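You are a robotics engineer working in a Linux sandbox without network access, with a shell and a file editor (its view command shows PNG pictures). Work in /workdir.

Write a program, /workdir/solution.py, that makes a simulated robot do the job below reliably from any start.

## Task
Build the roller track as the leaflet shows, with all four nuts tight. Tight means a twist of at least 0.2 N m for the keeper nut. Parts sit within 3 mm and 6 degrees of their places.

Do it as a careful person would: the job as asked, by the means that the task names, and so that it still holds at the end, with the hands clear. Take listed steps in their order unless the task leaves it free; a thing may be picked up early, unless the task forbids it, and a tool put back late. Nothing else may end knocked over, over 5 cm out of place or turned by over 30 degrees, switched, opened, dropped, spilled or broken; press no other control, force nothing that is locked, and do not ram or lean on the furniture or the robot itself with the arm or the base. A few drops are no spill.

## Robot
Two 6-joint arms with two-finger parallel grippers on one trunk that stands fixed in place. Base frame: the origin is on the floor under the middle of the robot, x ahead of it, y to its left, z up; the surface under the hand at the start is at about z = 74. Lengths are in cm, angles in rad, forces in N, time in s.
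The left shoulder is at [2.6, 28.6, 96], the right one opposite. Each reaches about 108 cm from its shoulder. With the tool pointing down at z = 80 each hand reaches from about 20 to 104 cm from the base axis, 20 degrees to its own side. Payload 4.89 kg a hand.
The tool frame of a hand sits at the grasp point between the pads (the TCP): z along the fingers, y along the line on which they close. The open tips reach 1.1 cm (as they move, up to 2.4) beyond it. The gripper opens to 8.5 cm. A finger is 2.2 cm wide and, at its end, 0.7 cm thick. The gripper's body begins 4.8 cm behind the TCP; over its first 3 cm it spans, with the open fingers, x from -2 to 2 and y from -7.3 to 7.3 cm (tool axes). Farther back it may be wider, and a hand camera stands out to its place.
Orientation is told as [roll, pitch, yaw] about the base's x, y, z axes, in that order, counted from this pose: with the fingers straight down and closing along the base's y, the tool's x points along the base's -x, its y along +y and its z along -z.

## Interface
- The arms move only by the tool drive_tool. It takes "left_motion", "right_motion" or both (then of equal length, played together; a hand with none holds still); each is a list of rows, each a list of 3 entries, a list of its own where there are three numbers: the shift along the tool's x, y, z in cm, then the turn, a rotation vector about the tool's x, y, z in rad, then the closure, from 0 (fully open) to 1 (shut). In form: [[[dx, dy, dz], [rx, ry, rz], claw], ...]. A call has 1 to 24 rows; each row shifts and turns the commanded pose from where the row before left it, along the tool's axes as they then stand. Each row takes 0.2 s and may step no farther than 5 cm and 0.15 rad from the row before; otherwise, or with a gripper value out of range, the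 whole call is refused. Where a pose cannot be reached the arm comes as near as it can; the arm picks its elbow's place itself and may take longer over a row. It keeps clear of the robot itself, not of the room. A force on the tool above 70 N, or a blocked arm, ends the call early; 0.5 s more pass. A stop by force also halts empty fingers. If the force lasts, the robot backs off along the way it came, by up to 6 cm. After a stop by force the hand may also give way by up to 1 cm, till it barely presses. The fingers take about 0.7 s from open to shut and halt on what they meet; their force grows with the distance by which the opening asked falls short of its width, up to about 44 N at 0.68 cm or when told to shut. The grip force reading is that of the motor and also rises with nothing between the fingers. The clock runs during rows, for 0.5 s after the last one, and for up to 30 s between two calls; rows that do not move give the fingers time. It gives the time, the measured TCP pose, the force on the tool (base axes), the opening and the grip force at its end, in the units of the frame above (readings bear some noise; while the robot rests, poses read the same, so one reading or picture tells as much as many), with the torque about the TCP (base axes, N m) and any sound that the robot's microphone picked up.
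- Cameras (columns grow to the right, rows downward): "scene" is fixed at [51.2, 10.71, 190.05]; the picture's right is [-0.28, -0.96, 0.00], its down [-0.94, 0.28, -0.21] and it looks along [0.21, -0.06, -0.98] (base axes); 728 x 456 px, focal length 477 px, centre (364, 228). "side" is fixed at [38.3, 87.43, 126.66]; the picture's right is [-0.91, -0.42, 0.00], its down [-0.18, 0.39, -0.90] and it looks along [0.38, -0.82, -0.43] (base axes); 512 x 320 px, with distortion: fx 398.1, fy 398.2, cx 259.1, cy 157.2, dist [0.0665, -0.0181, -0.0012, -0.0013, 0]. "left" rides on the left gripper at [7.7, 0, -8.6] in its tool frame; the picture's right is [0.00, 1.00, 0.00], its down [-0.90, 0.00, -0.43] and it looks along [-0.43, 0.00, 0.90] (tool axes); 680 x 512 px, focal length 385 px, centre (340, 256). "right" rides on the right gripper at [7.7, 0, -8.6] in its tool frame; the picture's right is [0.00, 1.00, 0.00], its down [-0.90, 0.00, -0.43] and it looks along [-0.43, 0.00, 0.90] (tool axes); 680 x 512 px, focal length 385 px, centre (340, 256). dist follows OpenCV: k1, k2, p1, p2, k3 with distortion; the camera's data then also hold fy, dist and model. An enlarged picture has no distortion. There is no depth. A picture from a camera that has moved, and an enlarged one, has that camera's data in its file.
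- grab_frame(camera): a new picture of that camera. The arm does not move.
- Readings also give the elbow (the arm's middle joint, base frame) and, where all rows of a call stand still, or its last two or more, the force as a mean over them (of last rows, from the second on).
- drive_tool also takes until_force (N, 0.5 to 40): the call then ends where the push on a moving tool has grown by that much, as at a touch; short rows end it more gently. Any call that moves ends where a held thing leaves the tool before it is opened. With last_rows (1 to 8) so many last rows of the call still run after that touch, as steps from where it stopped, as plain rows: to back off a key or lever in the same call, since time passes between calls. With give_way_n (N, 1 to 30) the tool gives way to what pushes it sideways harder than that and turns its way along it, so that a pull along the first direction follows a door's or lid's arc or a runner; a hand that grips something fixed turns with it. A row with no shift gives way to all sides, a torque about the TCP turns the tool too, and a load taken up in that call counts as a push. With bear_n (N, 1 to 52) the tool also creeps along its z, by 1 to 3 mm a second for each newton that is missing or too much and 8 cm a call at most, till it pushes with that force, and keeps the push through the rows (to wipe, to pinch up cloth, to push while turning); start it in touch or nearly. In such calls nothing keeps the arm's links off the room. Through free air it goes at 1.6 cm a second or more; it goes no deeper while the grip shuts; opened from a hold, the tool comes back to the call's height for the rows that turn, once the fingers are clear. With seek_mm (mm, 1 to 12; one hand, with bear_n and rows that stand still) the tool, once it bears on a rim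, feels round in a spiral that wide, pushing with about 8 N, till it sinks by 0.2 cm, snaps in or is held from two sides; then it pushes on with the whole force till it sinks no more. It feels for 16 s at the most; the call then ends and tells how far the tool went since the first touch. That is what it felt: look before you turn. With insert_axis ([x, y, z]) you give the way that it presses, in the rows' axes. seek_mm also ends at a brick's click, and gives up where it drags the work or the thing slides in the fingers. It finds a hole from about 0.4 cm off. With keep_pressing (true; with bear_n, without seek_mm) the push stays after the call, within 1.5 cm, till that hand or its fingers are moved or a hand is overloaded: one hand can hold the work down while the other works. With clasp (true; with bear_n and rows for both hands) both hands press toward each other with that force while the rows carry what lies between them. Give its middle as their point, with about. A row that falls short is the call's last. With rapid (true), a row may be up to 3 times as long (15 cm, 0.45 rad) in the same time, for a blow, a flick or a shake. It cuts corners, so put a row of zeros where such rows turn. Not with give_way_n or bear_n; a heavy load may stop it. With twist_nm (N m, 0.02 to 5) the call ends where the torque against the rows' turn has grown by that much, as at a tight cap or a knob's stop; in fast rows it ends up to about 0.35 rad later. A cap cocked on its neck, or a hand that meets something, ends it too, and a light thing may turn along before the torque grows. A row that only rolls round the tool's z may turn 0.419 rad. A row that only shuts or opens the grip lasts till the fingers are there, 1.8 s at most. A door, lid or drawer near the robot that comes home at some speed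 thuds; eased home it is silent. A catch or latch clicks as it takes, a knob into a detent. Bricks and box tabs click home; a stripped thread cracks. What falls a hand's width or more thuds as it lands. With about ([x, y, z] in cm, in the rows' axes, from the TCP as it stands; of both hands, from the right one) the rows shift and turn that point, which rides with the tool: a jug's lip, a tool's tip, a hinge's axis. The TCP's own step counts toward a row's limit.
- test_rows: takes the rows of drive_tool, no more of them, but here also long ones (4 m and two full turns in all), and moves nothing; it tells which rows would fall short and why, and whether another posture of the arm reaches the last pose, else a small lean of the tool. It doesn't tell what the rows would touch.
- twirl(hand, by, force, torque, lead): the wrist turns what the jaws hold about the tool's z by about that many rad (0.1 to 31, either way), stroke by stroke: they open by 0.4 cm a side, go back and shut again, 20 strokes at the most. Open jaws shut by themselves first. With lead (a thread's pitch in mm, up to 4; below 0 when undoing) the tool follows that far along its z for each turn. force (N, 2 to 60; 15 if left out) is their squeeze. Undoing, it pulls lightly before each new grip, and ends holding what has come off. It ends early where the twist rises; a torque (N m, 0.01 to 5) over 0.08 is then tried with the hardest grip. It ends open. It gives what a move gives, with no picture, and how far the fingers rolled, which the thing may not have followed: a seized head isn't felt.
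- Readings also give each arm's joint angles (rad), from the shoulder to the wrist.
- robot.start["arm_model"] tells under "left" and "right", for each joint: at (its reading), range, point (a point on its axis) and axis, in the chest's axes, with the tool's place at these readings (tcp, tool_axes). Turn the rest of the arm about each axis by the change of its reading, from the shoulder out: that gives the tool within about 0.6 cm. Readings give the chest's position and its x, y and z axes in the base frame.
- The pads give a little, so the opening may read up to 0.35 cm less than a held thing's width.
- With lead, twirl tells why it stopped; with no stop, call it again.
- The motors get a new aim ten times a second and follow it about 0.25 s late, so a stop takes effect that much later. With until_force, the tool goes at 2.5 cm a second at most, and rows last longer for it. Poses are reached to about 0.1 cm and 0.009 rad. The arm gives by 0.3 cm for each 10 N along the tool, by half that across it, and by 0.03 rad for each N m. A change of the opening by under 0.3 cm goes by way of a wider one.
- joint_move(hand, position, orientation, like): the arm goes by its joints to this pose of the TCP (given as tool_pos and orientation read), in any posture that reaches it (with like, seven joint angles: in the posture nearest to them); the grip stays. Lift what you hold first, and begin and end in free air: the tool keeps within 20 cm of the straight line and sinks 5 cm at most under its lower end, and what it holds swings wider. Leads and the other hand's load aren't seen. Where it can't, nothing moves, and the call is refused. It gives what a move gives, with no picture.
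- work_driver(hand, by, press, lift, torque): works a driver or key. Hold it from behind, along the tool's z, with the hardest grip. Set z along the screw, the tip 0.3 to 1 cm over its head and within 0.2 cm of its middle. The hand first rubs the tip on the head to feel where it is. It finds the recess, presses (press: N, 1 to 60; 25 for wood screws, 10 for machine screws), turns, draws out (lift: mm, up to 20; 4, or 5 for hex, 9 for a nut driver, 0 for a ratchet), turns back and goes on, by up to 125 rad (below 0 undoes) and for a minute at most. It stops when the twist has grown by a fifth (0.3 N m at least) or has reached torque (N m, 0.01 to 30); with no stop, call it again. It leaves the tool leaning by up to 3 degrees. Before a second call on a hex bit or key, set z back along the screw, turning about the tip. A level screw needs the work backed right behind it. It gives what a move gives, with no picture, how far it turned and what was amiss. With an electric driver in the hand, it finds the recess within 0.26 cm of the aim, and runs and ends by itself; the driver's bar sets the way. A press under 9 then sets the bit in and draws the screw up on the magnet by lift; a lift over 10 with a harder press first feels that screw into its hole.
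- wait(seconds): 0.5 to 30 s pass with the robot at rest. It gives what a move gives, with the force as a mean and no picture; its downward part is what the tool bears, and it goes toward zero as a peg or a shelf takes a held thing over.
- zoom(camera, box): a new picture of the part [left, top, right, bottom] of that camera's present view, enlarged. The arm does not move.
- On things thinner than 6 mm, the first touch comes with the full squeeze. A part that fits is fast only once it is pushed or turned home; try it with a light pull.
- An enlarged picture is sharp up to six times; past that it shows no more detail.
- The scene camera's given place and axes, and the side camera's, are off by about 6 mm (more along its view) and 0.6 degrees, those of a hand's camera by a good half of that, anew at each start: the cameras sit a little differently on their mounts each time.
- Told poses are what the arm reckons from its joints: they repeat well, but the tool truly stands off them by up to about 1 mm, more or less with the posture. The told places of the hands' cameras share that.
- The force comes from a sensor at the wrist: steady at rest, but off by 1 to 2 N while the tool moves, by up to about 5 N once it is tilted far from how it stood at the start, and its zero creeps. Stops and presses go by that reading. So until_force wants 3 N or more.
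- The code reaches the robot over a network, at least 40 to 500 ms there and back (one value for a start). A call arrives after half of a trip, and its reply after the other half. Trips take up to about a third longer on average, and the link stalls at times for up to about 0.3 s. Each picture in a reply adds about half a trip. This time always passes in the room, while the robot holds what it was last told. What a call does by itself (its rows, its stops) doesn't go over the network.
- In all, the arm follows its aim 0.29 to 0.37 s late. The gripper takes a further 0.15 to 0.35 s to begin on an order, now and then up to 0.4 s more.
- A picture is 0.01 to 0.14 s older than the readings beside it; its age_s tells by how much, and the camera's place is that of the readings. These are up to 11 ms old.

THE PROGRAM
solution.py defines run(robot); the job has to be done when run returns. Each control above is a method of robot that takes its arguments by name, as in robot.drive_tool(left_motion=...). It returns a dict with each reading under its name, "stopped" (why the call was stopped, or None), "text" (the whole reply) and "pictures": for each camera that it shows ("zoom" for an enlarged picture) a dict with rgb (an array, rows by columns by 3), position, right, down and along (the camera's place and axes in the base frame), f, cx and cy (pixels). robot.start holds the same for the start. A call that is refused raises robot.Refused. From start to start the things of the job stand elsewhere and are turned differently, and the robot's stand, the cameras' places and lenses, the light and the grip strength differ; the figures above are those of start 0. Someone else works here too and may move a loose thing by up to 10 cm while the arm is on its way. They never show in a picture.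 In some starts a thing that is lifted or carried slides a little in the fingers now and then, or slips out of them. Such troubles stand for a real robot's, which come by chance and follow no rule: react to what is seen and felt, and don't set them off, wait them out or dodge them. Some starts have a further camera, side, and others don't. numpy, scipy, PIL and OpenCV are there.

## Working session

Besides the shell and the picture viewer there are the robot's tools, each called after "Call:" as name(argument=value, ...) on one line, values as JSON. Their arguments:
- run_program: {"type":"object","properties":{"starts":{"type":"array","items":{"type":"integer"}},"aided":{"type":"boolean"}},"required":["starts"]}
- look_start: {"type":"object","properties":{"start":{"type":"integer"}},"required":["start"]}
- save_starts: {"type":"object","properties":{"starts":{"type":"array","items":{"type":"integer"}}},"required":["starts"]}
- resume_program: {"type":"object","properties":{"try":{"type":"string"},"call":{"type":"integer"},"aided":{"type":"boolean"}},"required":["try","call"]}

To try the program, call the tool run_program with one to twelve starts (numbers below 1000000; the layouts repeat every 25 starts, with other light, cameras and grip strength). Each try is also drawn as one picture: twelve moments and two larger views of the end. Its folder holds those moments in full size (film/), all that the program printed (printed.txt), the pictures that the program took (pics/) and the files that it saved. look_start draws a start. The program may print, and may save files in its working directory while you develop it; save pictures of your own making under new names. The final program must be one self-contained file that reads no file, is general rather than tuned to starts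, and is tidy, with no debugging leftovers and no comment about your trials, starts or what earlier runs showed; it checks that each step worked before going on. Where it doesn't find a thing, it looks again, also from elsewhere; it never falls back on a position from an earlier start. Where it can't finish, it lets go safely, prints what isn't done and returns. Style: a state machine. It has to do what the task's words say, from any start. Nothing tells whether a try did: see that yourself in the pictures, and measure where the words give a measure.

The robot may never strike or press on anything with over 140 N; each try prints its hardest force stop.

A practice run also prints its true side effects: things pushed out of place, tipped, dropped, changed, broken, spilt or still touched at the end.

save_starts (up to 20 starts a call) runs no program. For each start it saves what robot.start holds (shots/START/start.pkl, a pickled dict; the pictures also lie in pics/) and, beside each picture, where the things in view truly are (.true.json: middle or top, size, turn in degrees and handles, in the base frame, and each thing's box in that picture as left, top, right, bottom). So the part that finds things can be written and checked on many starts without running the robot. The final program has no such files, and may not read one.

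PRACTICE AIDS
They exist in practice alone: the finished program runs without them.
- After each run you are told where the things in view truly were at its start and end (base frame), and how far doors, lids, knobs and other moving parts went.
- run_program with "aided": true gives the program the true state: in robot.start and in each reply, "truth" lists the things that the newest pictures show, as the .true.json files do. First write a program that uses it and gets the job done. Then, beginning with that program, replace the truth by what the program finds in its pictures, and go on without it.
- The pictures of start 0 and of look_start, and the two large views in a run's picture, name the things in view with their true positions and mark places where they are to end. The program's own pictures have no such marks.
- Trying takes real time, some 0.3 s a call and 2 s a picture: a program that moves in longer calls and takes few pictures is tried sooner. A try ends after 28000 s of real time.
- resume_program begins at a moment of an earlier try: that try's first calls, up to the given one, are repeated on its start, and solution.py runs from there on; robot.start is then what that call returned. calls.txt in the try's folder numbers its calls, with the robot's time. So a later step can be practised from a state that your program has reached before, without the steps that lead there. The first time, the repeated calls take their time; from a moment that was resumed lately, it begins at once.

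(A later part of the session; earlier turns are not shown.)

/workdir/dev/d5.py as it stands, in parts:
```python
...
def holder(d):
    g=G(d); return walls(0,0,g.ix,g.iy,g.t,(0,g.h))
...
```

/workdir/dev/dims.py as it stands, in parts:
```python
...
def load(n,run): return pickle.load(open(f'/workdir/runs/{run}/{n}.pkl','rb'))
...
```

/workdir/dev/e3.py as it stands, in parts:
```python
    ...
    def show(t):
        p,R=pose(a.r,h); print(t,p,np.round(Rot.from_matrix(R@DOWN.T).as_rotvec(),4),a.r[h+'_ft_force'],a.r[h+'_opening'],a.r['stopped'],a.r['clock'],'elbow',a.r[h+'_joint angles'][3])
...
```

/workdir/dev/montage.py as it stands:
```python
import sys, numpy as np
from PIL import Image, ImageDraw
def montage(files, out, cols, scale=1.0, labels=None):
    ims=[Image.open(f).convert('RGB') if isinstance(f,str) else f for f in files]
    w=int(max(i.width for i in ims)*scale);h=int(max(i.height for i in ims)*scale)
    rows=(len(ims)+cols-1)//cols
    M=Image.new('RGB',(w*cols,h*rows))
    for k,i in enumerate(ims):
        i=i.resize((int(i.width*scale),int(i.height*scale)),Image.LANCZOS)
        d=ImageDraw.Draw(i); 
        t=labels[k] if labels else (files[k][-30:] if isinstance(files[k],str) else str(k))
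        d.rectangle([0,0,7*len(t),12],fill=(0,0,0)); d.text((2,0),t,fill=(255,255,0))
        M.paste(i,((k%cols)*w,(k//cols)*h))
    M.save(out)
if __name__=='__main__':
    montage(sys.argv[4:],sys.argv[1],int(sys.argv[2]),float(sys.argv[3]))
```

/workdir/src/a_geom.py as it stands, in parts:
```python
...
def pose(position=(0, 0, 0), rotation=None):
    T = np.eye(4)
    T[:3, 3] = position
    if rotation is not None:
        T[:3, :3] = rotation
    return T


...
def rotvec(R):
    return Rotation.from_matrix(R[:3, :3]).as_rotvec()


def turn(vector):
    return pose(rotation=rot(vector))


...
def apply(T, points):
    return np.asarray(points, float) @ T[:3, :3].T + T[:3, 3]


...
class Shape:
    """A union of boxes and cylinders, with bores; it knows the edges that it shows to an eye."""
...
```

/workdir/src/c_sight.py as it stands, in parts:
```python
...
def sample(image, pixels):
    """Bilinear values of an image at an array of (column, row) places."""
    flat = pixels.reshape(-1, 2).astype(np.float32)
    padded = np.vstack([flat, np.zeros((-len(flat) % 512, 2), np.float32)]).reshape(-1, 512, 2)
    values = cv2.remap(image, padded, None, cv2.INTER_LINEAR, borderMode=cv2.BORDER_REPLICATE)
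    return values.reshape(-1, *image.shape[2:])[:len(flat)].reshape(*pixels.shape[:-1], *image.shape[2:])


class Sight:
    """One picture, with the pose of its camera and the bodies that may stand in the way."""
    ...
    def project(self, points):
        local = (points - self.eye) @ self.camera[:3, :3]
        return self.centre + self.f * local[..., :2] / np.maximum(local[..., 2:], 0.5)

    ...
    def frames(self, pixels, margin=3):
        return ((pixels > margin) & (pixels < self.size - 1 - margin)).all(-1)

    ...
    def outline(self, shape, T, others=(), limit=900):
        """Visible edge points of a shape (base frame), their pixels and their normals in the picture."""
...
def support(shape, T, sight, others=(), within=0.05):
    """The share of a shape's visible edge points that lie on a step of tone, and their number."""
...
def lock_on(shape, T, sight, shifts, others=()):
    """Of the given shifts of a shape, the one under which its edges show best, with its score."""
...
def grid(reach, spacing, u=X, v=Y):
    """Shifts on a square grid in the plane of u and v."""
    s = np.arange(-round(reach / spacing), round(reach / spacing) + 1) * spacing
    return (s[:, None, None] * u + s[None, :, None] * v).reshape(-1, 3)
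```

```bash
cd /workdir && grep -v -E '^(left_|chest|right_(elbow|joint|tool|ori|ft|open|grasp)|clock)' runs/005_start0/printed.txt | cut -c1-220 | head -100
```

```text
move right [ 70 -15  92] -> [ 69.92 -14.9   91.91] rot err [-0.002  0.002  0.   ] F [-0.2, 0.0, -0.3] op 8.53 None clk 2.0 real 1.9 []
(0, 0, 0) (0, 0, 0) x1 {} [ 69.9  -15.    91.96] [0. 0. 0.] [0.0, -0.5, 0.3] 8.53 None 2.9 elbow 1.44
(0, 0, 0) (0, 0, 0) x1 {} [ 69.9  -14.99  91.95] [0. 0. 0.] [-0.1, -0.3, -0.2] 8.53 None 3.9 elbow 1.44
(0, 0, 0) (0, 0, 0) x1 {} [ 69.9  -15.    91.95] [0. 0. 0.] [0.0, 0.1, -0.2] 8.53 None 4.9 elbow 1.44
(0.03, 0, 0) (0, 0, 0) x1 {} [ 69.9  -15.    91.95] [0. 0. 0.] [0.2, -0.3, -0.3] 8.53 None 5.9 elbow 1.44
(0.03, 0, 0) (0, 0, 0) x1 {} [ 69.9  -15.    91.95] [0. 0. 0.] [0.1, -0.3, -0.4] 8.53 None 6.8 elbow 1.44
(0.03, 0, 0) (0, 0, 0) x1 {} [ 69.9  -15.    91.95] [0. 0. 0.] [-0.1, 0.0, -0.3] 8.53 None 7.8 elbow 1.44
(0.03, 0, 0) (0, 0, 0) x1 {} [ 69.81 -14.97  91.98] [0. 0. 0.] [0.3, -0.6, -0.1] 8.53 None 8.8 elbow 1.442
(0.03, 0, 0) (0, 0, 0) x1 {} [ 69.84 -14.99  91.96] [0. 0. 0.] [-0.1, -0.2, -0.1] 8.53 None 9.8 elbow 1.442
(0.03, 0, 0) (0, 0, 0) x1 {} [ 69.84 -14.99  91.96] [0. 0. 0.] [0.3, -0.2, -0.4] 8.53 None 10.7 elbow 1.442
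(-0.03, 0, 0) (0, 0, 0) x1 {} [ 69.84 -14.99  91.96] [0. 0. 0.] [0.0, -0.5, -0.5] 8.53 None 11.7 elbow 1.442
(-0.03, 0, 0) (0, 0, 0) x1 {} [ 69.84 -14.99  91.96] [0. 0. 0.] [-0.1, -0.8, -0.4] 8.53 None 12.7 elbow 1.442
(-0.03, 0, 0) (0, 0, 0) x1 {} [ 69.84 -14.99  91.96] [0. 0. 0.] [0.2, -0.3, -0.3] 8.53 None 13.7 elbow 1.442
(-0.03, 0, 0) (0, 0, 0) x1 {} [ 69.93 -15.01  91.93] [0. 0. 0.] [0.1, -0.3, -0.3] 8.53 None 14.6 elbow 1.438
(-0.03, 0, 0) (0, 0, 0) x1 {} [ 69.9  -15.    91.95] [0. 0. 0.] [0.2, -0.2, -0.3] 8.53 None 15.6 elbow 1.44
(-0.03, 0, 0) (0, 0, 0) x1 {} [ 69.9  -15.    91.95] [0. 0. 0.] [0.4, -0.2, -0.4] 8.53 None 16.6 elbow 1.44
(0, 0, 0) (0, 0.002, 0) x1 {} [ 69.9  -15.    91.95] [0. 0. 0.] [0.3, -0.6, -0.2] 8.53 None 17.6 elbow 1.44
(0, 0, 0) (0, 0.002, 0) x1 {} [ 69.9  -15.    91.95] [0. 0. 0.] [0.3, -0.5, -0.1] 8.53 None 18.5 elbow 1.44
(0, 0, 0) (0, 0.002, 0) x1 {} [ 69.9  -15.    91.95] [0. 0. 0.] [0.3, -0.3, -0.4] 8.53 None 19.5 elbow 1.44
(0, 0, 0) (0, 0.002, 0) x1 {} [ 69.9  -15.    91.94] [ 0.002  0.009 -0.   ] [0.0, -0.1, -0.4] 8.53 None 20.5 elbow 1.433
(0, 0.1, 0) (0, 0, 0) x1 {} [ 69.97 -14.87  91.94] [ 0.002  0.009 -0.   ] [0.1, 0.3, -0.6] 8.53 None 21.5 elbow 1.429
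(0, 0.1, 0) (0, 0, 0) x1 {} [ 69.97 -14.78  91.96] [ 0.002  0.009 -0.   ] [0.0, -0.5, -0.7] 8.53 None 22.5 elbow 1.428
(0, 0.1, 0) (0, 0, 0) x1 {} [ 69.99 -14.71  91.96] [ 0.002  0.009 -0.   ] [0.1, -0.5, -0.4] 8.53 None 23.5 elbow 1.426
(0, 0.1, 0) (0, 0, 0) x1 {} [ 69.91 -14.56  91.94] [ 0.002  0.009 -0.   ] [0.3, -0.7, -0.1] 8.53 None 24.4 elbow 1.426
(0, 0, 0.3) (0, 0, 0) x1 {} [ 69.92 -14.57  91.71] [ 0.002  0.009 -0.   ] [0.0, -0.4, 0.2] 8.53 None 25.4 elbow 1.429
(0, 0, 0.3) (0, 0, 0) x1 {} [ 69.94 -14.55  91.36] [ 0.002  0.009 -0.   ] [0.3, 0.0, -0.3] 8.53 None 26.4 elbow 1.433
(0, 0, 0.3) (0, 0, 0) x1 {} [ 69.94 -14.58  91.08] [ 0.002  0.009 -0.   ] [0.1, -0.4, -0.3] 8.53 None 27.3 elbow 1.436
(0, 0, 0.3) (0, 0, 0) x1 {} [ 69.93 -14.58  90.79] [ 0.002  0.009 -0.   ] [-0.1, 0.0, 0.1] 8.53 None 28.3 elbow 1.44
(0, 0, -0.6) (0, 0, 0) x1 {} [ 69.92 -14.58  91.37] [ 0.002  0.009 -0.   ] [0.0, 0.0, -0.6] 8.53 None 29.2 elbow 1.433
(0, 0, -0.6) (0, 0, 0) x1 {} [ 69.99 -14.6   91.98] [ 0.002  0.009 -0.   ] [0.1, -0.2, -0.4] 8.53 None 30.2 elbow 1.424
(0, 0, -0.6) (0, 0, 0) x1 {} [ 69.98 -14.62  92.59] [ 0.003  0.007 -0.   ] [-0.1, -0.3, -0.6] 8.53 None 31.2 elbow 1.417
(0, 0, -0.6) (0, 0, 0) x1 {} [ 69.97 -14.61  93.2 ] [ 0.002  0.009 -0.   ] [0.0, -0.2, -0.3] 8.53 None 32.1 elbow 1.41
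(0, 0, 1.0) (0, 0, 0) x1 {} [ 69.98 -14.58  92.19] [ 0.002  0.009 -0.   ] [0.5, -0.1, 0.2] 8.53 None 33.1 elbow 1.422
(0, 0, -1.0) (0, 0, 0) x1 {} [ 69.97 -14.58  93.23] [ 0.002  0.009 -0.   ] [0.3, -0.1, -0.8] 8.53 None 34.1 elbow 1.41
(0, 0, 1.0) (0, 0, 0) x1 {} [ 70.   -14.59  92.18] [ 0.002  0.009 -0.   ] [0.0, -0.2, 0.2] 8.53 None 35.1 elbow 1.422
(0, 0, -1.0) (0, 0, 0) x1 {} [ 69.96 -14.61  93.19] [ 0.002  0.009 -0.   ] [0.2, -0.3, -0.5] 8.53 None 36.0 elbow 1.41
(0, 0, 1.0) (0, 0, 0) x1 {} [ 69.98 -14.59  92.21] [ 0.002  0.009 -0.   ] [-0.1, 0.1, 0.1] 8.53 None 37.0 elbow 1.421
(0, 0, -1.0) (0, 0, 0) x1 {} [ 69.94 -14.61  93.15] [ 0.002  0.009 -0.   ] [0.2, -0.3, -0.4] 8.53 None 38.0 elbow 1.41
(0, 0, 3.0) (0, 0, 0) x1 {} [ 69.99 -14.56  90.19] [ 0.002  0.009 -0.   ] [0.1, -0.1, 0.2] 8.53 None 38.9 elbow 1.445
(0, 0, -3.0) (0, 0, 0) x1 {} [ 69.98 -14.58  93.21] [ 0.002  0.009 -0.   ] [0.2, -0.4, -0.4] 8.53 None 39.9 elbow 1.41
(0, 0, 3.0) (0, 0, 0) x1 {} [ 69.94 -14.52  90.19] [ 0.002  0.009 -0.   ] [0.3, 0.1, 0.2] 8.53 None 40.9 elbow 1.445
(0, 0, -3.0) (0, 0, 0) x1 {} [ 69.94 -14.58  93.16] [ 0.002  0.009 -0.   ] [-0.2, -0.1, -0.2] 8.53 None 41.9 elbow 1.41
(0, 0, 3.0) (0, 0, 0) x1 {} [ 69.98 -14.59  90.17] [ 0.002  0.009 -0.   ] [0.1, 0.1, 0.2] 8.53 None 42.8 elbow 1.445
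(0, 0, -3.0) (0, 0, 0) x1 {} [ 69.92 -14.58  93.19] [ 0.003  0.009 -0.   ] [0.2, -0.3, -0.4] 8.53 None 43.8 elbow 1.41
wait [ 69.93 -14.57  93.19] [ 0.002  0.009 -0.   ] [0.1, 0.1, -0.3] 8.53 None 45.4 elbow 1.41
right_mean force: [0.06, -0.11, -0.38]
right_torque: [-0.01, 0.02, -0.02]
move right [ 88 -10  88] -> [ 88.08 -10.01  88.04] rot err [-0.002  0.003  0.   ] F [0.4, 0.0, -0.3] op 8.53 None clk 47.1 real 1.7 []
(-0.4, 0.15, 0) (0, 0, 0) x1 {} [88.43 -9.89 87.96] [0.    0.002 0.   ] [-0.1, -0.3, 0.0] 8.53 None 48.1 elbow 0.499
(-0.4, 0.15, 0) (0, 0, 0) x1 {} [88.79 -9.79 88.01] [-0.002  0.002  0.   ] [-0.1, -0.3, -0.5] 8.53 None 49.1 elbow 0.461
(-0.4, 0.15, 0) (0, 0, 0) x1 {} [89.23 -9.58 87.96] [-0.002  0.002  0.   ] [0.1, -0.2, -0.1] 8.53 None 50.0 elbow 0.408
(-0.4, 0.15, 0) (0, 0, 0) x1 {} [89.59 -9.47 87.99] [0.    0.002 0.   ] [0.1, -0.6, -0.1] 8.53 None 51.0 elbow 0.36
(-0.4, 0.15, 0) (0, 0, 0) x1 {} [89.99 -9.27 88.  ] [-0.002  0.002  0.   ] [-0.1, -0.7, -0.2] 8.53 None 52.0 elbow 0.293
(-0.4, 0.15, 0) (0, 0, 0) x1 {} [90.43 -9.16 87.98] [0.    0.002 0.   ] [-0.2, -0.3, -0.7] 8.53 None 52.9 elbow 0.209
(-0.4, 0.15, 0) (0, 0, 0) x1 {} [90.83 -8.95 87.99] [0. 0. 0.] [0.1, -0.5, 0.3] 8.53 None 53.9 elbow 0.056
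(-0.4, 0.15, 0) (0, 0, 0) x1 {} [91.01 -8.92 87.98] [-0.004 -0.009 -0.   ] [0.2, -0.2, 0.1] 8.53 None 55.0 elbow 0.028
(-0.4, 0.15, 0) (0, 0, 0) x1 {} [91.01 -8.92 87.98] [-0.004 -0.007 -0.   ] [0.0, -0.4, 0.0] 8.53 None 56.0 elbow 0.03
(-0.4, 0.15, 0) (0, 0, 0) x1 {} [91.22 -8.9  87.93] [ 0.007 -0.012  0.   ] [0.0, -0.2, 0.3] 8.53 None 57.1 elbow 0.019
(-0.4, 0.15, 0) (0, 0, 0) x1 {} [91.22 -8.9  87.94] [ 0.005 -0.012  0.   ] [-0.1, 0.0, -0.1] 8.53 None 58.1 elbow 0.019
(-0.4, 0.15, 0) (0, 0, 0) x1 {} [91.4  -8.78 87.92] [ 0.004 -0.021  0.   ] [-0.2, -0.1, 0.1] 8.53 None 59.2 elbow 0.023
(3, 0, 0) (0, 0, 0) x1 {} [88.62 -8.7  87.9 ] [ 0.007 -0.012  0.   ] [0.1, -0.1, 0.2] 8.53 None 60.2 elbow 0.48
(3, 0, 0) (0, 0, 0) x1 {} [85.63 -8.71 87.88] [ 0.007 -0.014  0.   ] [-0.2, 0.0, 0.4] 8.53 None 61.4 elbow 0.714
move right [ 62 -15  79] -> [ 61.99 -15.04  79.04] rot err [-0.004 -0.003 -0.   ] F [0.4, -0.3, -0.1] op 0.0 None clk 63.5 real 2.2 []
(0, 0, 0.5) (0, 0, 0) x10 {'until_force': 4} [ 62.02 -15.08  76.38] [-0.005  0.     0.   ] [-0.3, -0.2, 1.4] 0.0 stopped in row 8 (right hand): the force on the tool changed by as much as was asked; the commanded pose no
right_torque: [0.04, -0.02, -0.01]
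right joints allow a turn about the tool's z of: [2.793, -3.142]
stopped in row 8 (right hand): the force on the tool changed by as much as was asked; the commanded pose now lies on the row's line, as far along as the tool got
(0, 0, 0) (0, 0, 0) x3 {} [ 62.02 -15.08  76.38] [-0.005  0.     0.   ] [0.2, -0.1, 0.6] 0.0 None 67.0 elbow 1.796
right_mean force: [0.05, -0.23, 0.49]
right_torque: [0.0, 0.0, -0.01]
right joints allow a turn about the tool's z of: [2.793, -3.142]
(0, 0, -1) (0, 0, 0) x1 {} [ 62.03 -15.06  77.39] [-0.005  0.     0.   ] [0.0, -0.6, -0.2] 0.0 None 68.0 elbow 1.794
(0, 0, 0.1) (0, 0, 0) x15 {'until_force': 4} [ 62.02 -15.07  76.37] [-0.005  0.     0.   ] [0.0, -0.4, 0.8] 0.0 stopped in row 14 (right hand): the force on the tool changed by as much as was asked; the commanded pose no
(0, 0, 0) (0, 0, 0) x3 {} [ 62.02 -15.07  76.37] [-0.005  0.     0.   ] [-0.4, -0.2, 0.1] 0.0 None 72.7 elbow 1.798
(0, 0, -0.4) (0, 0, 0) x1 {} [ 62.   -15.06  76.79] [-0.005  0.     0.   ] [0.3, -0.4, -0.3] 0.0 None 73.7 elbow 1.796
(0, 0, 0) (0, 0, 0) x8 {'bear_n': 8} [ 62.01 -15.06  76.36] [-0.005  0.     0.   ] [-2.2, -1.4, 9.5] 0.0 None 76.0 elbow 1.796
right_mean force: [-1.82, -1.08, 6.97]
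right_torque: [0.04, 0.17, -0.01]
right joints allow a turn about the tool's z of: [2.793, -3.142]
(0, 0, 0) (0, 0, 0) x3 {} [ 62.01 -15.06  76.36] [-0.005  0.     0.   ] [-2.4, -1.3, 10.0] 0.0 None 77.4 elbow 1.796
(0, 0, -0.4) (0, 0, 0) x1 {} [ 62.02 -15.06  76.37] [-0.005  0.     0.   ] [0.2, -0.1, 0.6] 0.0 None 78.3 elbow 1.796
(0, 0, 0) (0, 0, 0) x3 {'bear_n': 8, 'seek_mm': 2} [ 61.99 -15.12  76.36] [-0.005 -0.007  0.007] [4.2, 2.6, 7.8] 0.0 None 95.7 elbow 1.803
right_mean force: [0.17, -0.52, 7.94]
right_torque: [0.1, 0.07, -0.05]
right joints allow a turn about the tool's z of: [2.793, -3.142]
the right tool went since the first touch: [-0.04, -0.06, 0.01]
(0, 0, -3) (0, 0, 0) x1 {} [ 61.81 -15.24  79.05] [-0.002  0.    -0.002] [-0.2, -0.4, -0.5] 0.0 None 96.7 elbow 1.798
(0, 0, 0) (0, 0, 0) x1 {} [ 61.82 -15.24  79.05] [-0.002  0.    -0.002] [0.1, -0.4, -0.6] 0.81 None 98.1 elbow 1.796
(0, 0, 0) (0, 0, 0) x1 {} [ 61.82 -15.24  79.05] [-0.002  0.    -0.002] [0.0, -0.1, -0.2] 1.67 None 99.4 elbow 1.796
(0, 0, 0) (0, 0, 0) x1 {} [ 61.82 -15.24  79.05] [-0.002  0.    -0.002] [0.0, -0.6, -0.5] 2.59 None 100.8 elbow 1.796
(0, 0, 0) (0, 0, 0) x1 {} [ 61.82 -15.24  79.05] [-0.002  0.    -0.002] [0.0, 0.0, -0.3] 2.67 None 102.7 elbow 1.796
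(0, 0, 0) (0, 0, 0) x1 {} [ 61.82 -15.24  79.06] [-0.002  0.    -0.002] [-0.3, -0.3, -0.8] 2.89 None 104.4 elbow 1.796
(0, 0, 0) (0, 0, 0) x1 {} [ 61.82 -15.24  79.06] [-0.002  0.    -0.002] [-0.1, -0.3, -0.5] 3.4 None 105.8 elbow 1.796
(0, 0, 0) (0, 0, 0) x1 {} [ 61.82 -15.24  79.06] [-0.002  0.    -0.002] [-0.1, 0.0, -0.6] 5.08 None 107.2 elbow 1.796
(0, 0, 0) (0, 0, 0) x1 {} [ 61.82 -15.24  79.06] [-0.002  0.    -0.002] [-0.1, 0.2, -0.8] 6.8 None 108.7 elbow 1.796
(0, 0, 0) (0, 0, 0) x1 {} [ 61.82 -15.24  79.06] [-0.002  0.    -0.002] [0.2, -0.4, -0.6] 7.67 None 110.1 elbow 1.796
(0, 0, 0) (0, 0, 0) x1 {} [ 61.82 -15.24  79.06] [-0.002  0.    -0.002] [0.1, -0.1, -0.4] 8.48 None 111.5 elbow 1.796
```

```bash
cd /workdir && cat > src/b_models.py <<'EOF'


# ----------------------------------------------------------------------------------------------
# Models. The plate's frame lies on the table, with x along the rollers and y towards the guide pins.
# ----------------------------------------------------------------------------------------------

TABLE_HEIGHT = 74.0
SIDES = (-1, 1)


def walls(x, y, half_x, half_y, thick, z):
    """Four walls round a rectangular hole."""
    return [solid for s in SIDES for solid in (
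        box((x + s * half_x, x + s * (half_x + thick)), (y - half_y - thick, y + half_y + thick), z),
        box((x - half_x, x + half_x), (y + s * half_y, y + s * (half_y + thick)), z))]


def plate_solids():
    yield box((-8, 8), (-18.95, 18.95), (0.15, 1))
    yield from walls(0, -16.2, 2.05, 0.85, 0.49, (1, 2.95))
    for s in SIDES:
        yield box((s * 5.16, s * 7.64), (-13.48, 13.48), (1, 2.78))
        yield rod(s * 3.4, 16.5, (1, 4), 0.9)
        yield rod(s * 3.4, 16.5, (4, 8.08), 0.49)
        for y in (-7.5, 0, 7.5):
            yield from walls(s * 6.4, y, 0.85, 1.35, 0.39, (2.78, 3.75))
        for t in SIDES:
            yield rod(s * 6.4, t * 12, (2.78, 5), 0.9)
            yield rod(s * 6.4, t * 12, (5, 6.82), 0.4)
            yield rod(s * 6.7, t * 17.58, (1, 1.14), 0.71)


def wood_solids():
    """The rollers' rack and the stop's holder."""
    yield from walls(8.35, -27.92, 2.08, 0.88, 0.8, (0, 2))
    for s in SIDES:
        x = (1.5 + s * 2.92, 1.5 + s * 4.1)
        yield box(x, (23.24, 42.64), (0, 0.75))
        yield box((-1.42, 4.42), (32.94 + s * 6.9, 32.94 + s * 8.25), (0, 0.3))
        for y in (-9.3, -5.8, -1.75, 1.75, 5.8, 9.3):
            yield box(x, (32.56 + y, 33.32 + y), (0.75, 1.3))


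PLATE = Shape(list(plate_solids()))
WOOD = Shape(list(wood_solids()), 0.3)
EOF
cat > dev/lib.py <<'EOF'
import sys,pickle,glob,time,json,os
for f in sorted(glob.glob('/workdir/src/*.py')): exec(compile(open(f).read(),f,'exec'))
from PIL import Image
from montage import montage
np.set_printoptions(precision=3,suppress=True,linewidth=200)
def draw(s,items,gain=1.2,scale=1,others=()):
    im=np.clip(s.rgb*float(gain),0,255).astype(np.uint8)
    if scale!=1: im=cv2.resize(im,None,fx=scale,fy=scale,interpolation=cv2.INTER_CUBIC)
    for sh,T,col in items:
        P,uv,n=s.outline(sh,T,others,limit=5000)
        uv=np.round((uv+0.5)*scale-0.5).astype(int); im[uv[:,1],uv[:,0]]=col
    return Image.fromarray(im)
def shot(s): return pickle.load(open(f'/workdir/shots/{s}/start.pkl','rb'))
def told(p): return pose(p['position'],np.array([p['right'],p['down'],p['along']]).T)
EOF
cd dev && cat > p1.py <<'EOF'
from lib import *
ims=[]
for s in range(20):
    d=shot(s);p=d['pictures']['scene']
    print(s,p['rgb'].shape,np.round(p['position']),np.round(p['along'],2),round(p['f']),p.get('dist'),d['left_tool_pos'],d['right_tool_pos'],d['left_orientation'],list(d['pictures']))
    ims.append(Image.fromarray(p['rgb']))
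montage(ims,'m1.png',4,0.66)
EOF
python p1.py
```

```text
0 (456, 728, 3) [ 51.  11. 190.] [ 0.21 -0.06 -0.98] 477 None [53.74, 15.94, 106.7] [64.76, -33.77, 105.12] [0.0, 0.0, 0.0] ['scene', 'right', 'left', 'side']
1 (456, 728, 3) [ 45.  14. 190.] [ 0.28 -0.12 -0.95] 523 None [52.68, 19.12, 102.95] [58.55, -27.23, 109.87] [0.0, 0.0, 0.0] ['scene', 'right', 'left', 'side']
2 (456, 728, 3) [ 19. 106. 161.] [ 0.47 -0.71 -0.53] 626 None [54.61, 12.85, 103.08] [66.95, -38.75, 103.26] [0.002, -0.002, 0.002] ['scene', 'right', 'left', 'side']
3 (456, 728, 3) [ 31. 109. 167.] [ 0.36 -0.7  -0.62] 626 None [56.27, 19.1, 109.52] [58.75, -25.34, 109.04] [-0.002, -0.002, 0.0] ['scene', 'right', 'left', 'side']
4 (456, 728, 3) [ 71.  48. 143.] [-0.05 -0.84 -0.54] 626 None [38.27, -6.33, 108.54] [34.24, -48.9, 110.04] [-0.001, 0.0, 0.0] ['scene', 'right', 'left', 'side']
5 (456, 728, 3) [110.  94. 183.] [-0.27 -0.61 -0.74] 593 None [52.76, 18.99, 108.24] [65.0, -24.38, 102.68] [0.0, -0.002, 0.002] ['scene', 'right', 'left', 'side']
6 (456, 728, 3) [ 18.   1. 225.] [ 0.41 -0.04 -0.91] 626 None [69.45, 23.0, 101.24] [66.79, -41.35, 105.58] [0.0, 0.0, 0.0] ['scene', 'right', 'left', 'side']
7 (456, 728, 3) [101.  65. 168.] [-0.34 -0.54 -0.77] 499 None [55.36, 28.58, 105.64] [59.79, -25.24, 107.23] [-0.002, 0.0, 0.002] ['scene', 'right', 'left', 'side']
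8 (456, 728, 3) [ 94. -16. 197.] [-0.18 -0.01 -0.98] 528 None [55.64, 6.92, 109.46] [51.09, -42.21, 101.86] [0.0, 0.002, 0.002] ['scene', 'right', 'left', 'side']
9 (456, 728, 3) [ 63.  67. 169.] [ 0.12 -0.56 -0.82] 454 None [57.22, 24.64, 108.08] [57.75, -19.25, 103.93] [0.0, 0.0, 0.0] ['scene', 'right', 'left', 'side']
10 (456, 728, 3) [ 69.  71. 161.] [ 0.14 -0.64 -0.75] 447 None [57.96, 16.25, 107.43] [59.42, -31.68, 111.05] [0.0, 0.0, 0.0] ['scene', 'right', 'left', 'side']
11 (456, 728, 3) [116. -57. 165.] [-0.39  0.48 -0.79] 460 None [60.52, 24.29, 102.57] [62.36, -29.16, 105.85] [0.0, 0.0, 0.002] ['scene', 'right', 'left', 'side']
12 (456, 728, 3) [ 87.  89. 184.] [-0.12 -0.65 -0.75] 626 None [52.52, 19.59, 103.97] [65.0, -37.1, 109.2] [0.0, 0.0, 0.0] ['scene', 'right', 'left', 'side']
13 (456, 728, 3) [103.  54. 172.] [-0.29 -0.72 -0.63] 626 None [47.35, -1.21, 110.83] [20.71, -92.43, 102.58] [0.0, 0.002, 0.0] ['scene', 'right', 'left', 'side']
14 (456, 728, 3) [ 71.  71. 150.] [ 0.06 -0.72 -0.69] 450 None [53.15, 17.92, 111.61] [50.26, -24.81, 103.7] [-0.001, 0.0, -0.002] ['scene', 'right', 'left', 'side']
15 (456, 728, 3) [ 41.  19. 185.] [ 0.31 -0.13 -0.94] 481 None [52.84, 18.74, 102.41] [64.69, -26.83, 107.52] [0.002, 0.0, -0.005] ['scene', 'right', 'left', 'side']
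16 (456, 728, 3) [ 50. -54. 173.] [ 0.29  0.48 -0.83] 464 None [63.26, 25.74, 105.75] [55.23, -28.98, 108.62] [0.0, 0.0, 0.0] ['scene', 'right', 'left', 'side']
17 (456, 728, 3) [ 56.  -4. 196.] [ 0.21 -0.04 -0.98] 541 None [54.78, 11.55, 102.94] [63.28, -35.23, 102.88] [0.0, 0.0, -0.002] ['scene', 'right', 'left', 'side']
18 (456, 728, 3) [ 43.  22. 189.] [ 0.31 -0.2  -0.93] 565 None [53.04, 17.76, 110.35] [53.3, -17.37, 111.6] [0.002, 0.002, -0.002] ['scene', 'right', 'left', 'side']
19 (456, 728, 3) [ 59.  -7. 192.] [ 0.2   0.03 -0.98] 617 None [53.82, 15.62, 102.48] [64.81, -32.77, 102.24] [0.0, 0.002, 0.002] ['scene', 'right', 'left', 'side']
```

View /workdir/dev/m1.png

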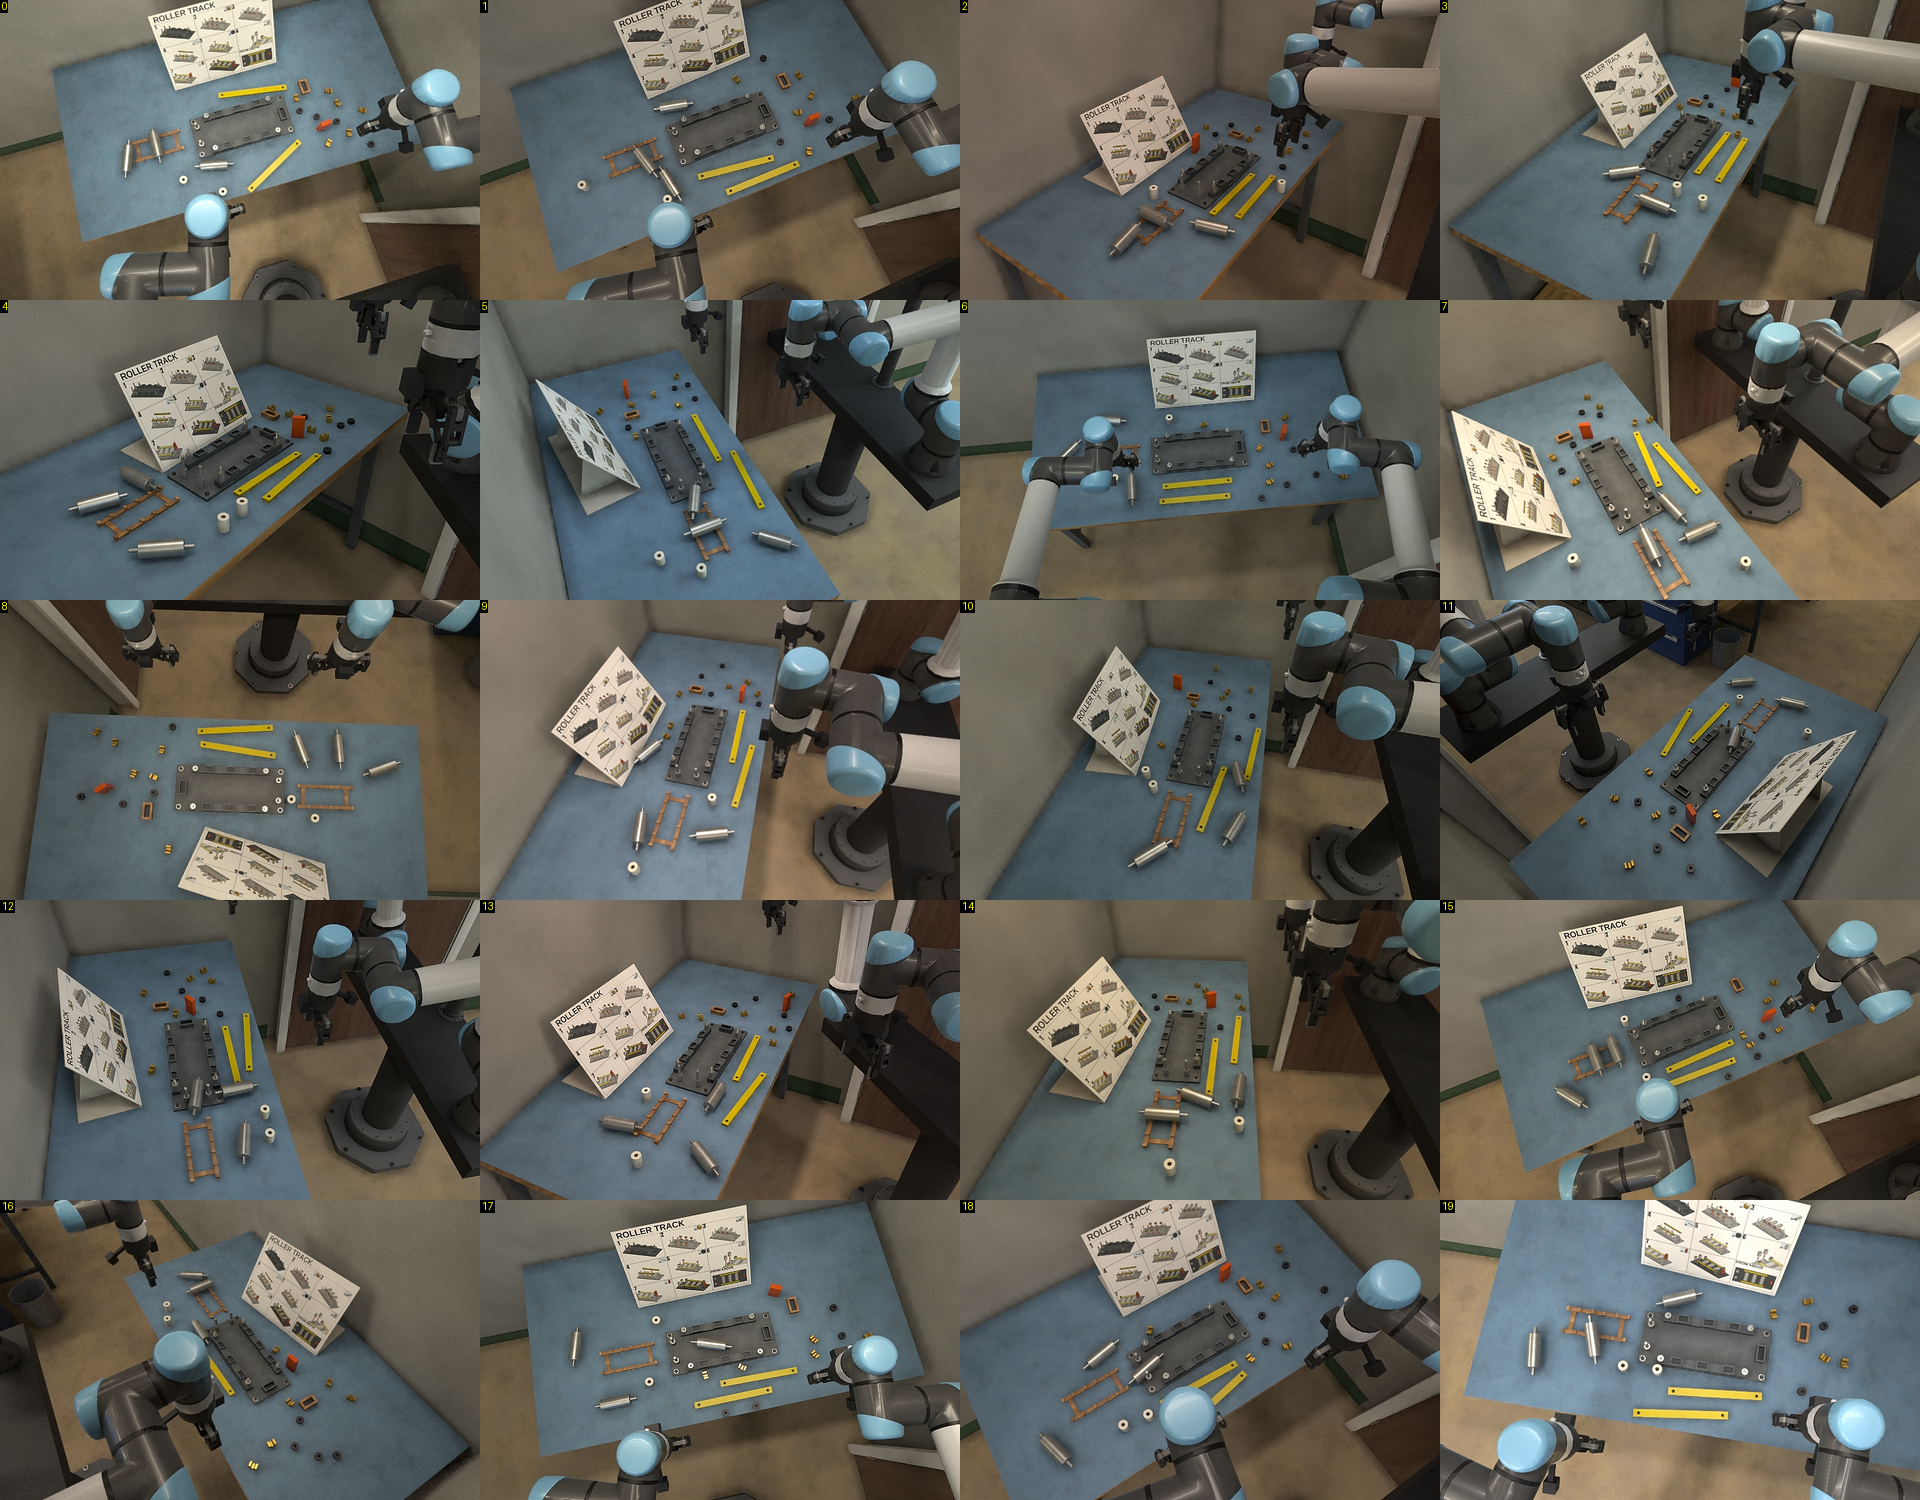

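```bash
cd /workdir && cat > src/d_find.py <<'EOF'


# ----------------------------------------------------------------------------------------------
# Finding things by colour and outline.
# ----------------------------------------------------------------------------------------------

def ramp(value, low, high):
    return np.clip((value - low) / (high - low), 0, 1)


def tints(sight):
    """Warmth, greenness and brightness of each pixel, as log ratios to the blue table top."""
    r, g, b = cv2.split(np.log(cv2.GaussianBlur(sight.rgb.astype(np.float32), (0, 0), 1.0) + 8))
    maps = np.stack([r - b, g - (r + b) / 2, (r + g + b) / 3])
    few = maps[:, ::6, ::6].reshape(3, -1)
    few = few[:, few[2] > np.percentile(few[2], 25)]
    table = few[:, few[0] < np.percentile(few[0], 3) + 0.12]
    return maps - np.median(table, 1)[:, None, None]


def guess_plate(sight):
    """The likeliest place of a grey slab of the plate's size amid table top: (score, pose)."""
    warm, _, bright = tints(sight)
    bare = ramp(warm, 0.25, 0.12) * ramp(bright, -1.0, -0.7)
    grey = ramp(warm, 0.12, 0.25) * ramp(warm, 1.0, 0.8) * ramp(bright, 0.3, 0.0)
    shifts = grid(125, 1.0).reshape(251, 251, 3)
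    best = (-1.0, None)
    for yaw in np.radians(np.arange(-90, 90, 4)):
        places = shifts @ rot(yaw * Z).T + (TABLE_HEIGHT + 1) * Z
        pixels = sight.project(places)
        inside, outside = (sample(m, pixels) * sight.frames(pixels) for m in (grey, bare))
        border = (cv2.blur(outside, (47, 25)) * 47 * 25 - cv2.blur(outside, (41, 19)) * 41 * 19) / 396
        scores = cv2.blur(inside - outside, (37, 15)) * border
        k = np.unravel_index(scores.argmax(), scores.shape)
        best = max(best, (scores[k], pose(places[k] - Z, rot(yaw * Z))), key=lambda b: b[0])
    return best


def match_plate(sight, guess, slack):
    """The plate's pose near a guess, from its edges, and the share of them that show."""
    tries = [lock_on(PLATE, guess @ turn(a * Z), sight, grid(slack, 0.4)) for a in np.arange(-3, 4) * 0.02]
    T = fit(PLATE, max(tries, key=lambda t: t[0])[1], [sight], (1, 1, 0.3, 1e-3, 1e-3, 0.05), 0.6)
    return T, support(PLATE, T, sight, within=0.12)[0]
EOF
cd dev && cat > p2.py <<'EOF'
from lib import *
ims=[];out={}
for s in range(20):
    d=shot(s);p=d['pictures']['scene'];v=Sight(p,told(p))
    t=time.time();sc,T=guess_plate(v);t1=time.time()-t
    r=[match_plate(v,T@turn(a*Z),2.5) for a in(0,np.pi)]
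    w=[support(WOOD,q[0],v,within=0.2)[0] for q in r]
    k=int(r[1][1]+w[1]>r[0][1]+w[0]);T=r[k][0]
    hs=[round(guess_plate(Sight(d['pictures'][h],told(d['pictures'][h])))[0],2) for h in('left','right','side')]
    print(s,round(sc,2),T[:3,3],round(rotvec(T)[2]*57.3,1),[round(q[1],2) for q in r],np.round(w,2),'%.1f %.1f'%(t1,time.time()-t),hs)
    im=np.array(draw(v,[(PLATE,T,(255,0,0)),(WOOD,T,(0,255,0))],1.3))
    g=np.stack(np.meshgrid(np.arange(85,-95,-0.3),np.arange(55,-40,-0.3)),-1)[...,::-1]
    P=apply(T,np.concatenate([g,np.zeros(g.shape[:2]+(1,))],-1));px=v.project(P)
    top=sample(im,px)*v.frames(px)[...,None]
    for y in range(-80,81,20): top[::4,int((85-y)/0.3)]=255
    for x in range(-20,41,20): top[int((55-x)/0.3),::4]=255
    ims.append(Image.fromarray(top.astype(np.uint8)));out[s]=T
pickle.dump(out,open('plates.pkl','wb'))
montage(ims,'m1.png',3,1)
EOF
python p2.py
```

```text
0 0.74 [84.442  0.175 73.561] -0.1 [0.65, 0.61] [0.8  0.09] 0.4 2.2 [np.float32(0.6), np.float32(0.5), np.float32(0.61)]
1 0.94 [86.543 -4.077 74.363] -0.2 [0.69, 0.63] [0.82 0.13] 0.4 2.1 [np.float32(0.49), np.float32(0.69), np.float32(0.59)]
2 0.73 [82.559  0.063 73.921] -1.1 [0.63, 0.58] [0.67 0.23] 0.4 1.8 [np.float32(0.59), np.float32(0.5), np.float32(0.79)]
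3 0.75 [85.968 -0.004 73.813] 0.2 [0.65, 0.59] [0.79 0.2 ] 0.5 1.8 [np.float32(0.65), np.float32(0.6), np.float32(0.65)]
4 0.55 [ 66.68  -53.312  74.85 ] -45.0 [0.65, 0.59] [0.79 0.18] 0.3 1.8 [np.float32(0.36), np.float32(0.53), np.float32(0.63)]
5 0.87 [86.557  0.723 73.834] -0.1 [0.65, 0.59] [0.81 0.08] 0.4 1.8 [np.float32(0.71), np.float32(0.56), np.float32(0.59)]
6 0.91 [85.065 -4.813 74.163] 0.3 [0.65, 0.59] [0.54 0.21] 0.6 2.6 [np.float32(0.49), np.float32(0.51), np.float32(0.72)]
7 0.78 [85.814 -0.518 73.738] -0.0 [0.71, 0.62] [0.86 0.17] 0.4 2.4 [np.float32(0.42), np.float32(0.57), np.float32(0.56)]
8 0.9 [ 85.481 -20.174  74.639] 0.4 [0.54, 0.5] [0.86 0.14] 0.4 2.3 [np.float32(0.65), np.float32(0.59), np.float32(0.74)]
9 0.94 [85.04   1.108 73.844] 0.1 [0.65, 0.57] [0.87 0.1 ] 0.6 2.4 [np.float32(0.65), np.float32(0.65), np.float32(0.74)]
10 0.84 [85.254 -5.332 74.201] 0.2 [0.62, 0.56] [0.86 0.2 ] 0.5 2.3 [np.float32(0.63), np.float32(0.61), np.float32(0.6)]
11 0.77 [84.567  0.337 74.079] -0.2 [0.65, 0.58] [0.8  0.09] 0.5 2.3 [np.float32(0.44), np.float32(0.49), np.float32(0.65)]
12 0.9 [86.65  -1.72  75.041] 0.5 [0.67, 0.63] [0.9 0.2] 0.5 2.3 [np.float32(0.55), np.float32(0.5), np.float32(0.64)]
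13 0.86 [ 62.108 -55.886  74.682] -45.3 [0.67, 0.58] [0.77 0.12] 0.5 2.4 [np.float32(0.46), np.float32(0.44), np.float32(0.52)]
14 0.81 [84.149 -9.692 75.017] -0.4 [0.7, 0.62] [0.8  0.25] 0.5 2.3 [np.float32(0.53), np.float32(0.52), np.float32(0.61)]
15 0.84 [84.285  0.08  74.136] 0.9 [0.67, 0.63] [0.67 0.07] 0.4 2.0 [np.float32(0.54), np.float32(0.58), np.float32(0.47)]
16 0.8 [84.811 -0.339 73.639] -0.2 [0.67, 0.62] [0.77 0.12] 0.4 2.1 [np.float32(0.53), np.float32(0.53), np.float32(0.49)]
17 0.87 [ 84.776 -10.316  73.758] 0.2 [0.62, 0.58] [0.82 0.13] 0.5 2.1 [np.float32(0.46), np.float32(0.51), np.float32(0.58)]
18 0.89 [84.145  0.085 75.594] 0.2 [0.62, 0.56] [0.76 0.05] 0.4 2.1 [np.float32(0.69), np.float32(0.71), np.float32(0.73)]
19 0.87 [84.839 -9.8   74.532] -0.1 [0.64, 0.58] [0.85 0.11] 0.4 2.1 [np.float32(0.41), np.float32(0.6), np.float32(0.7)]
```

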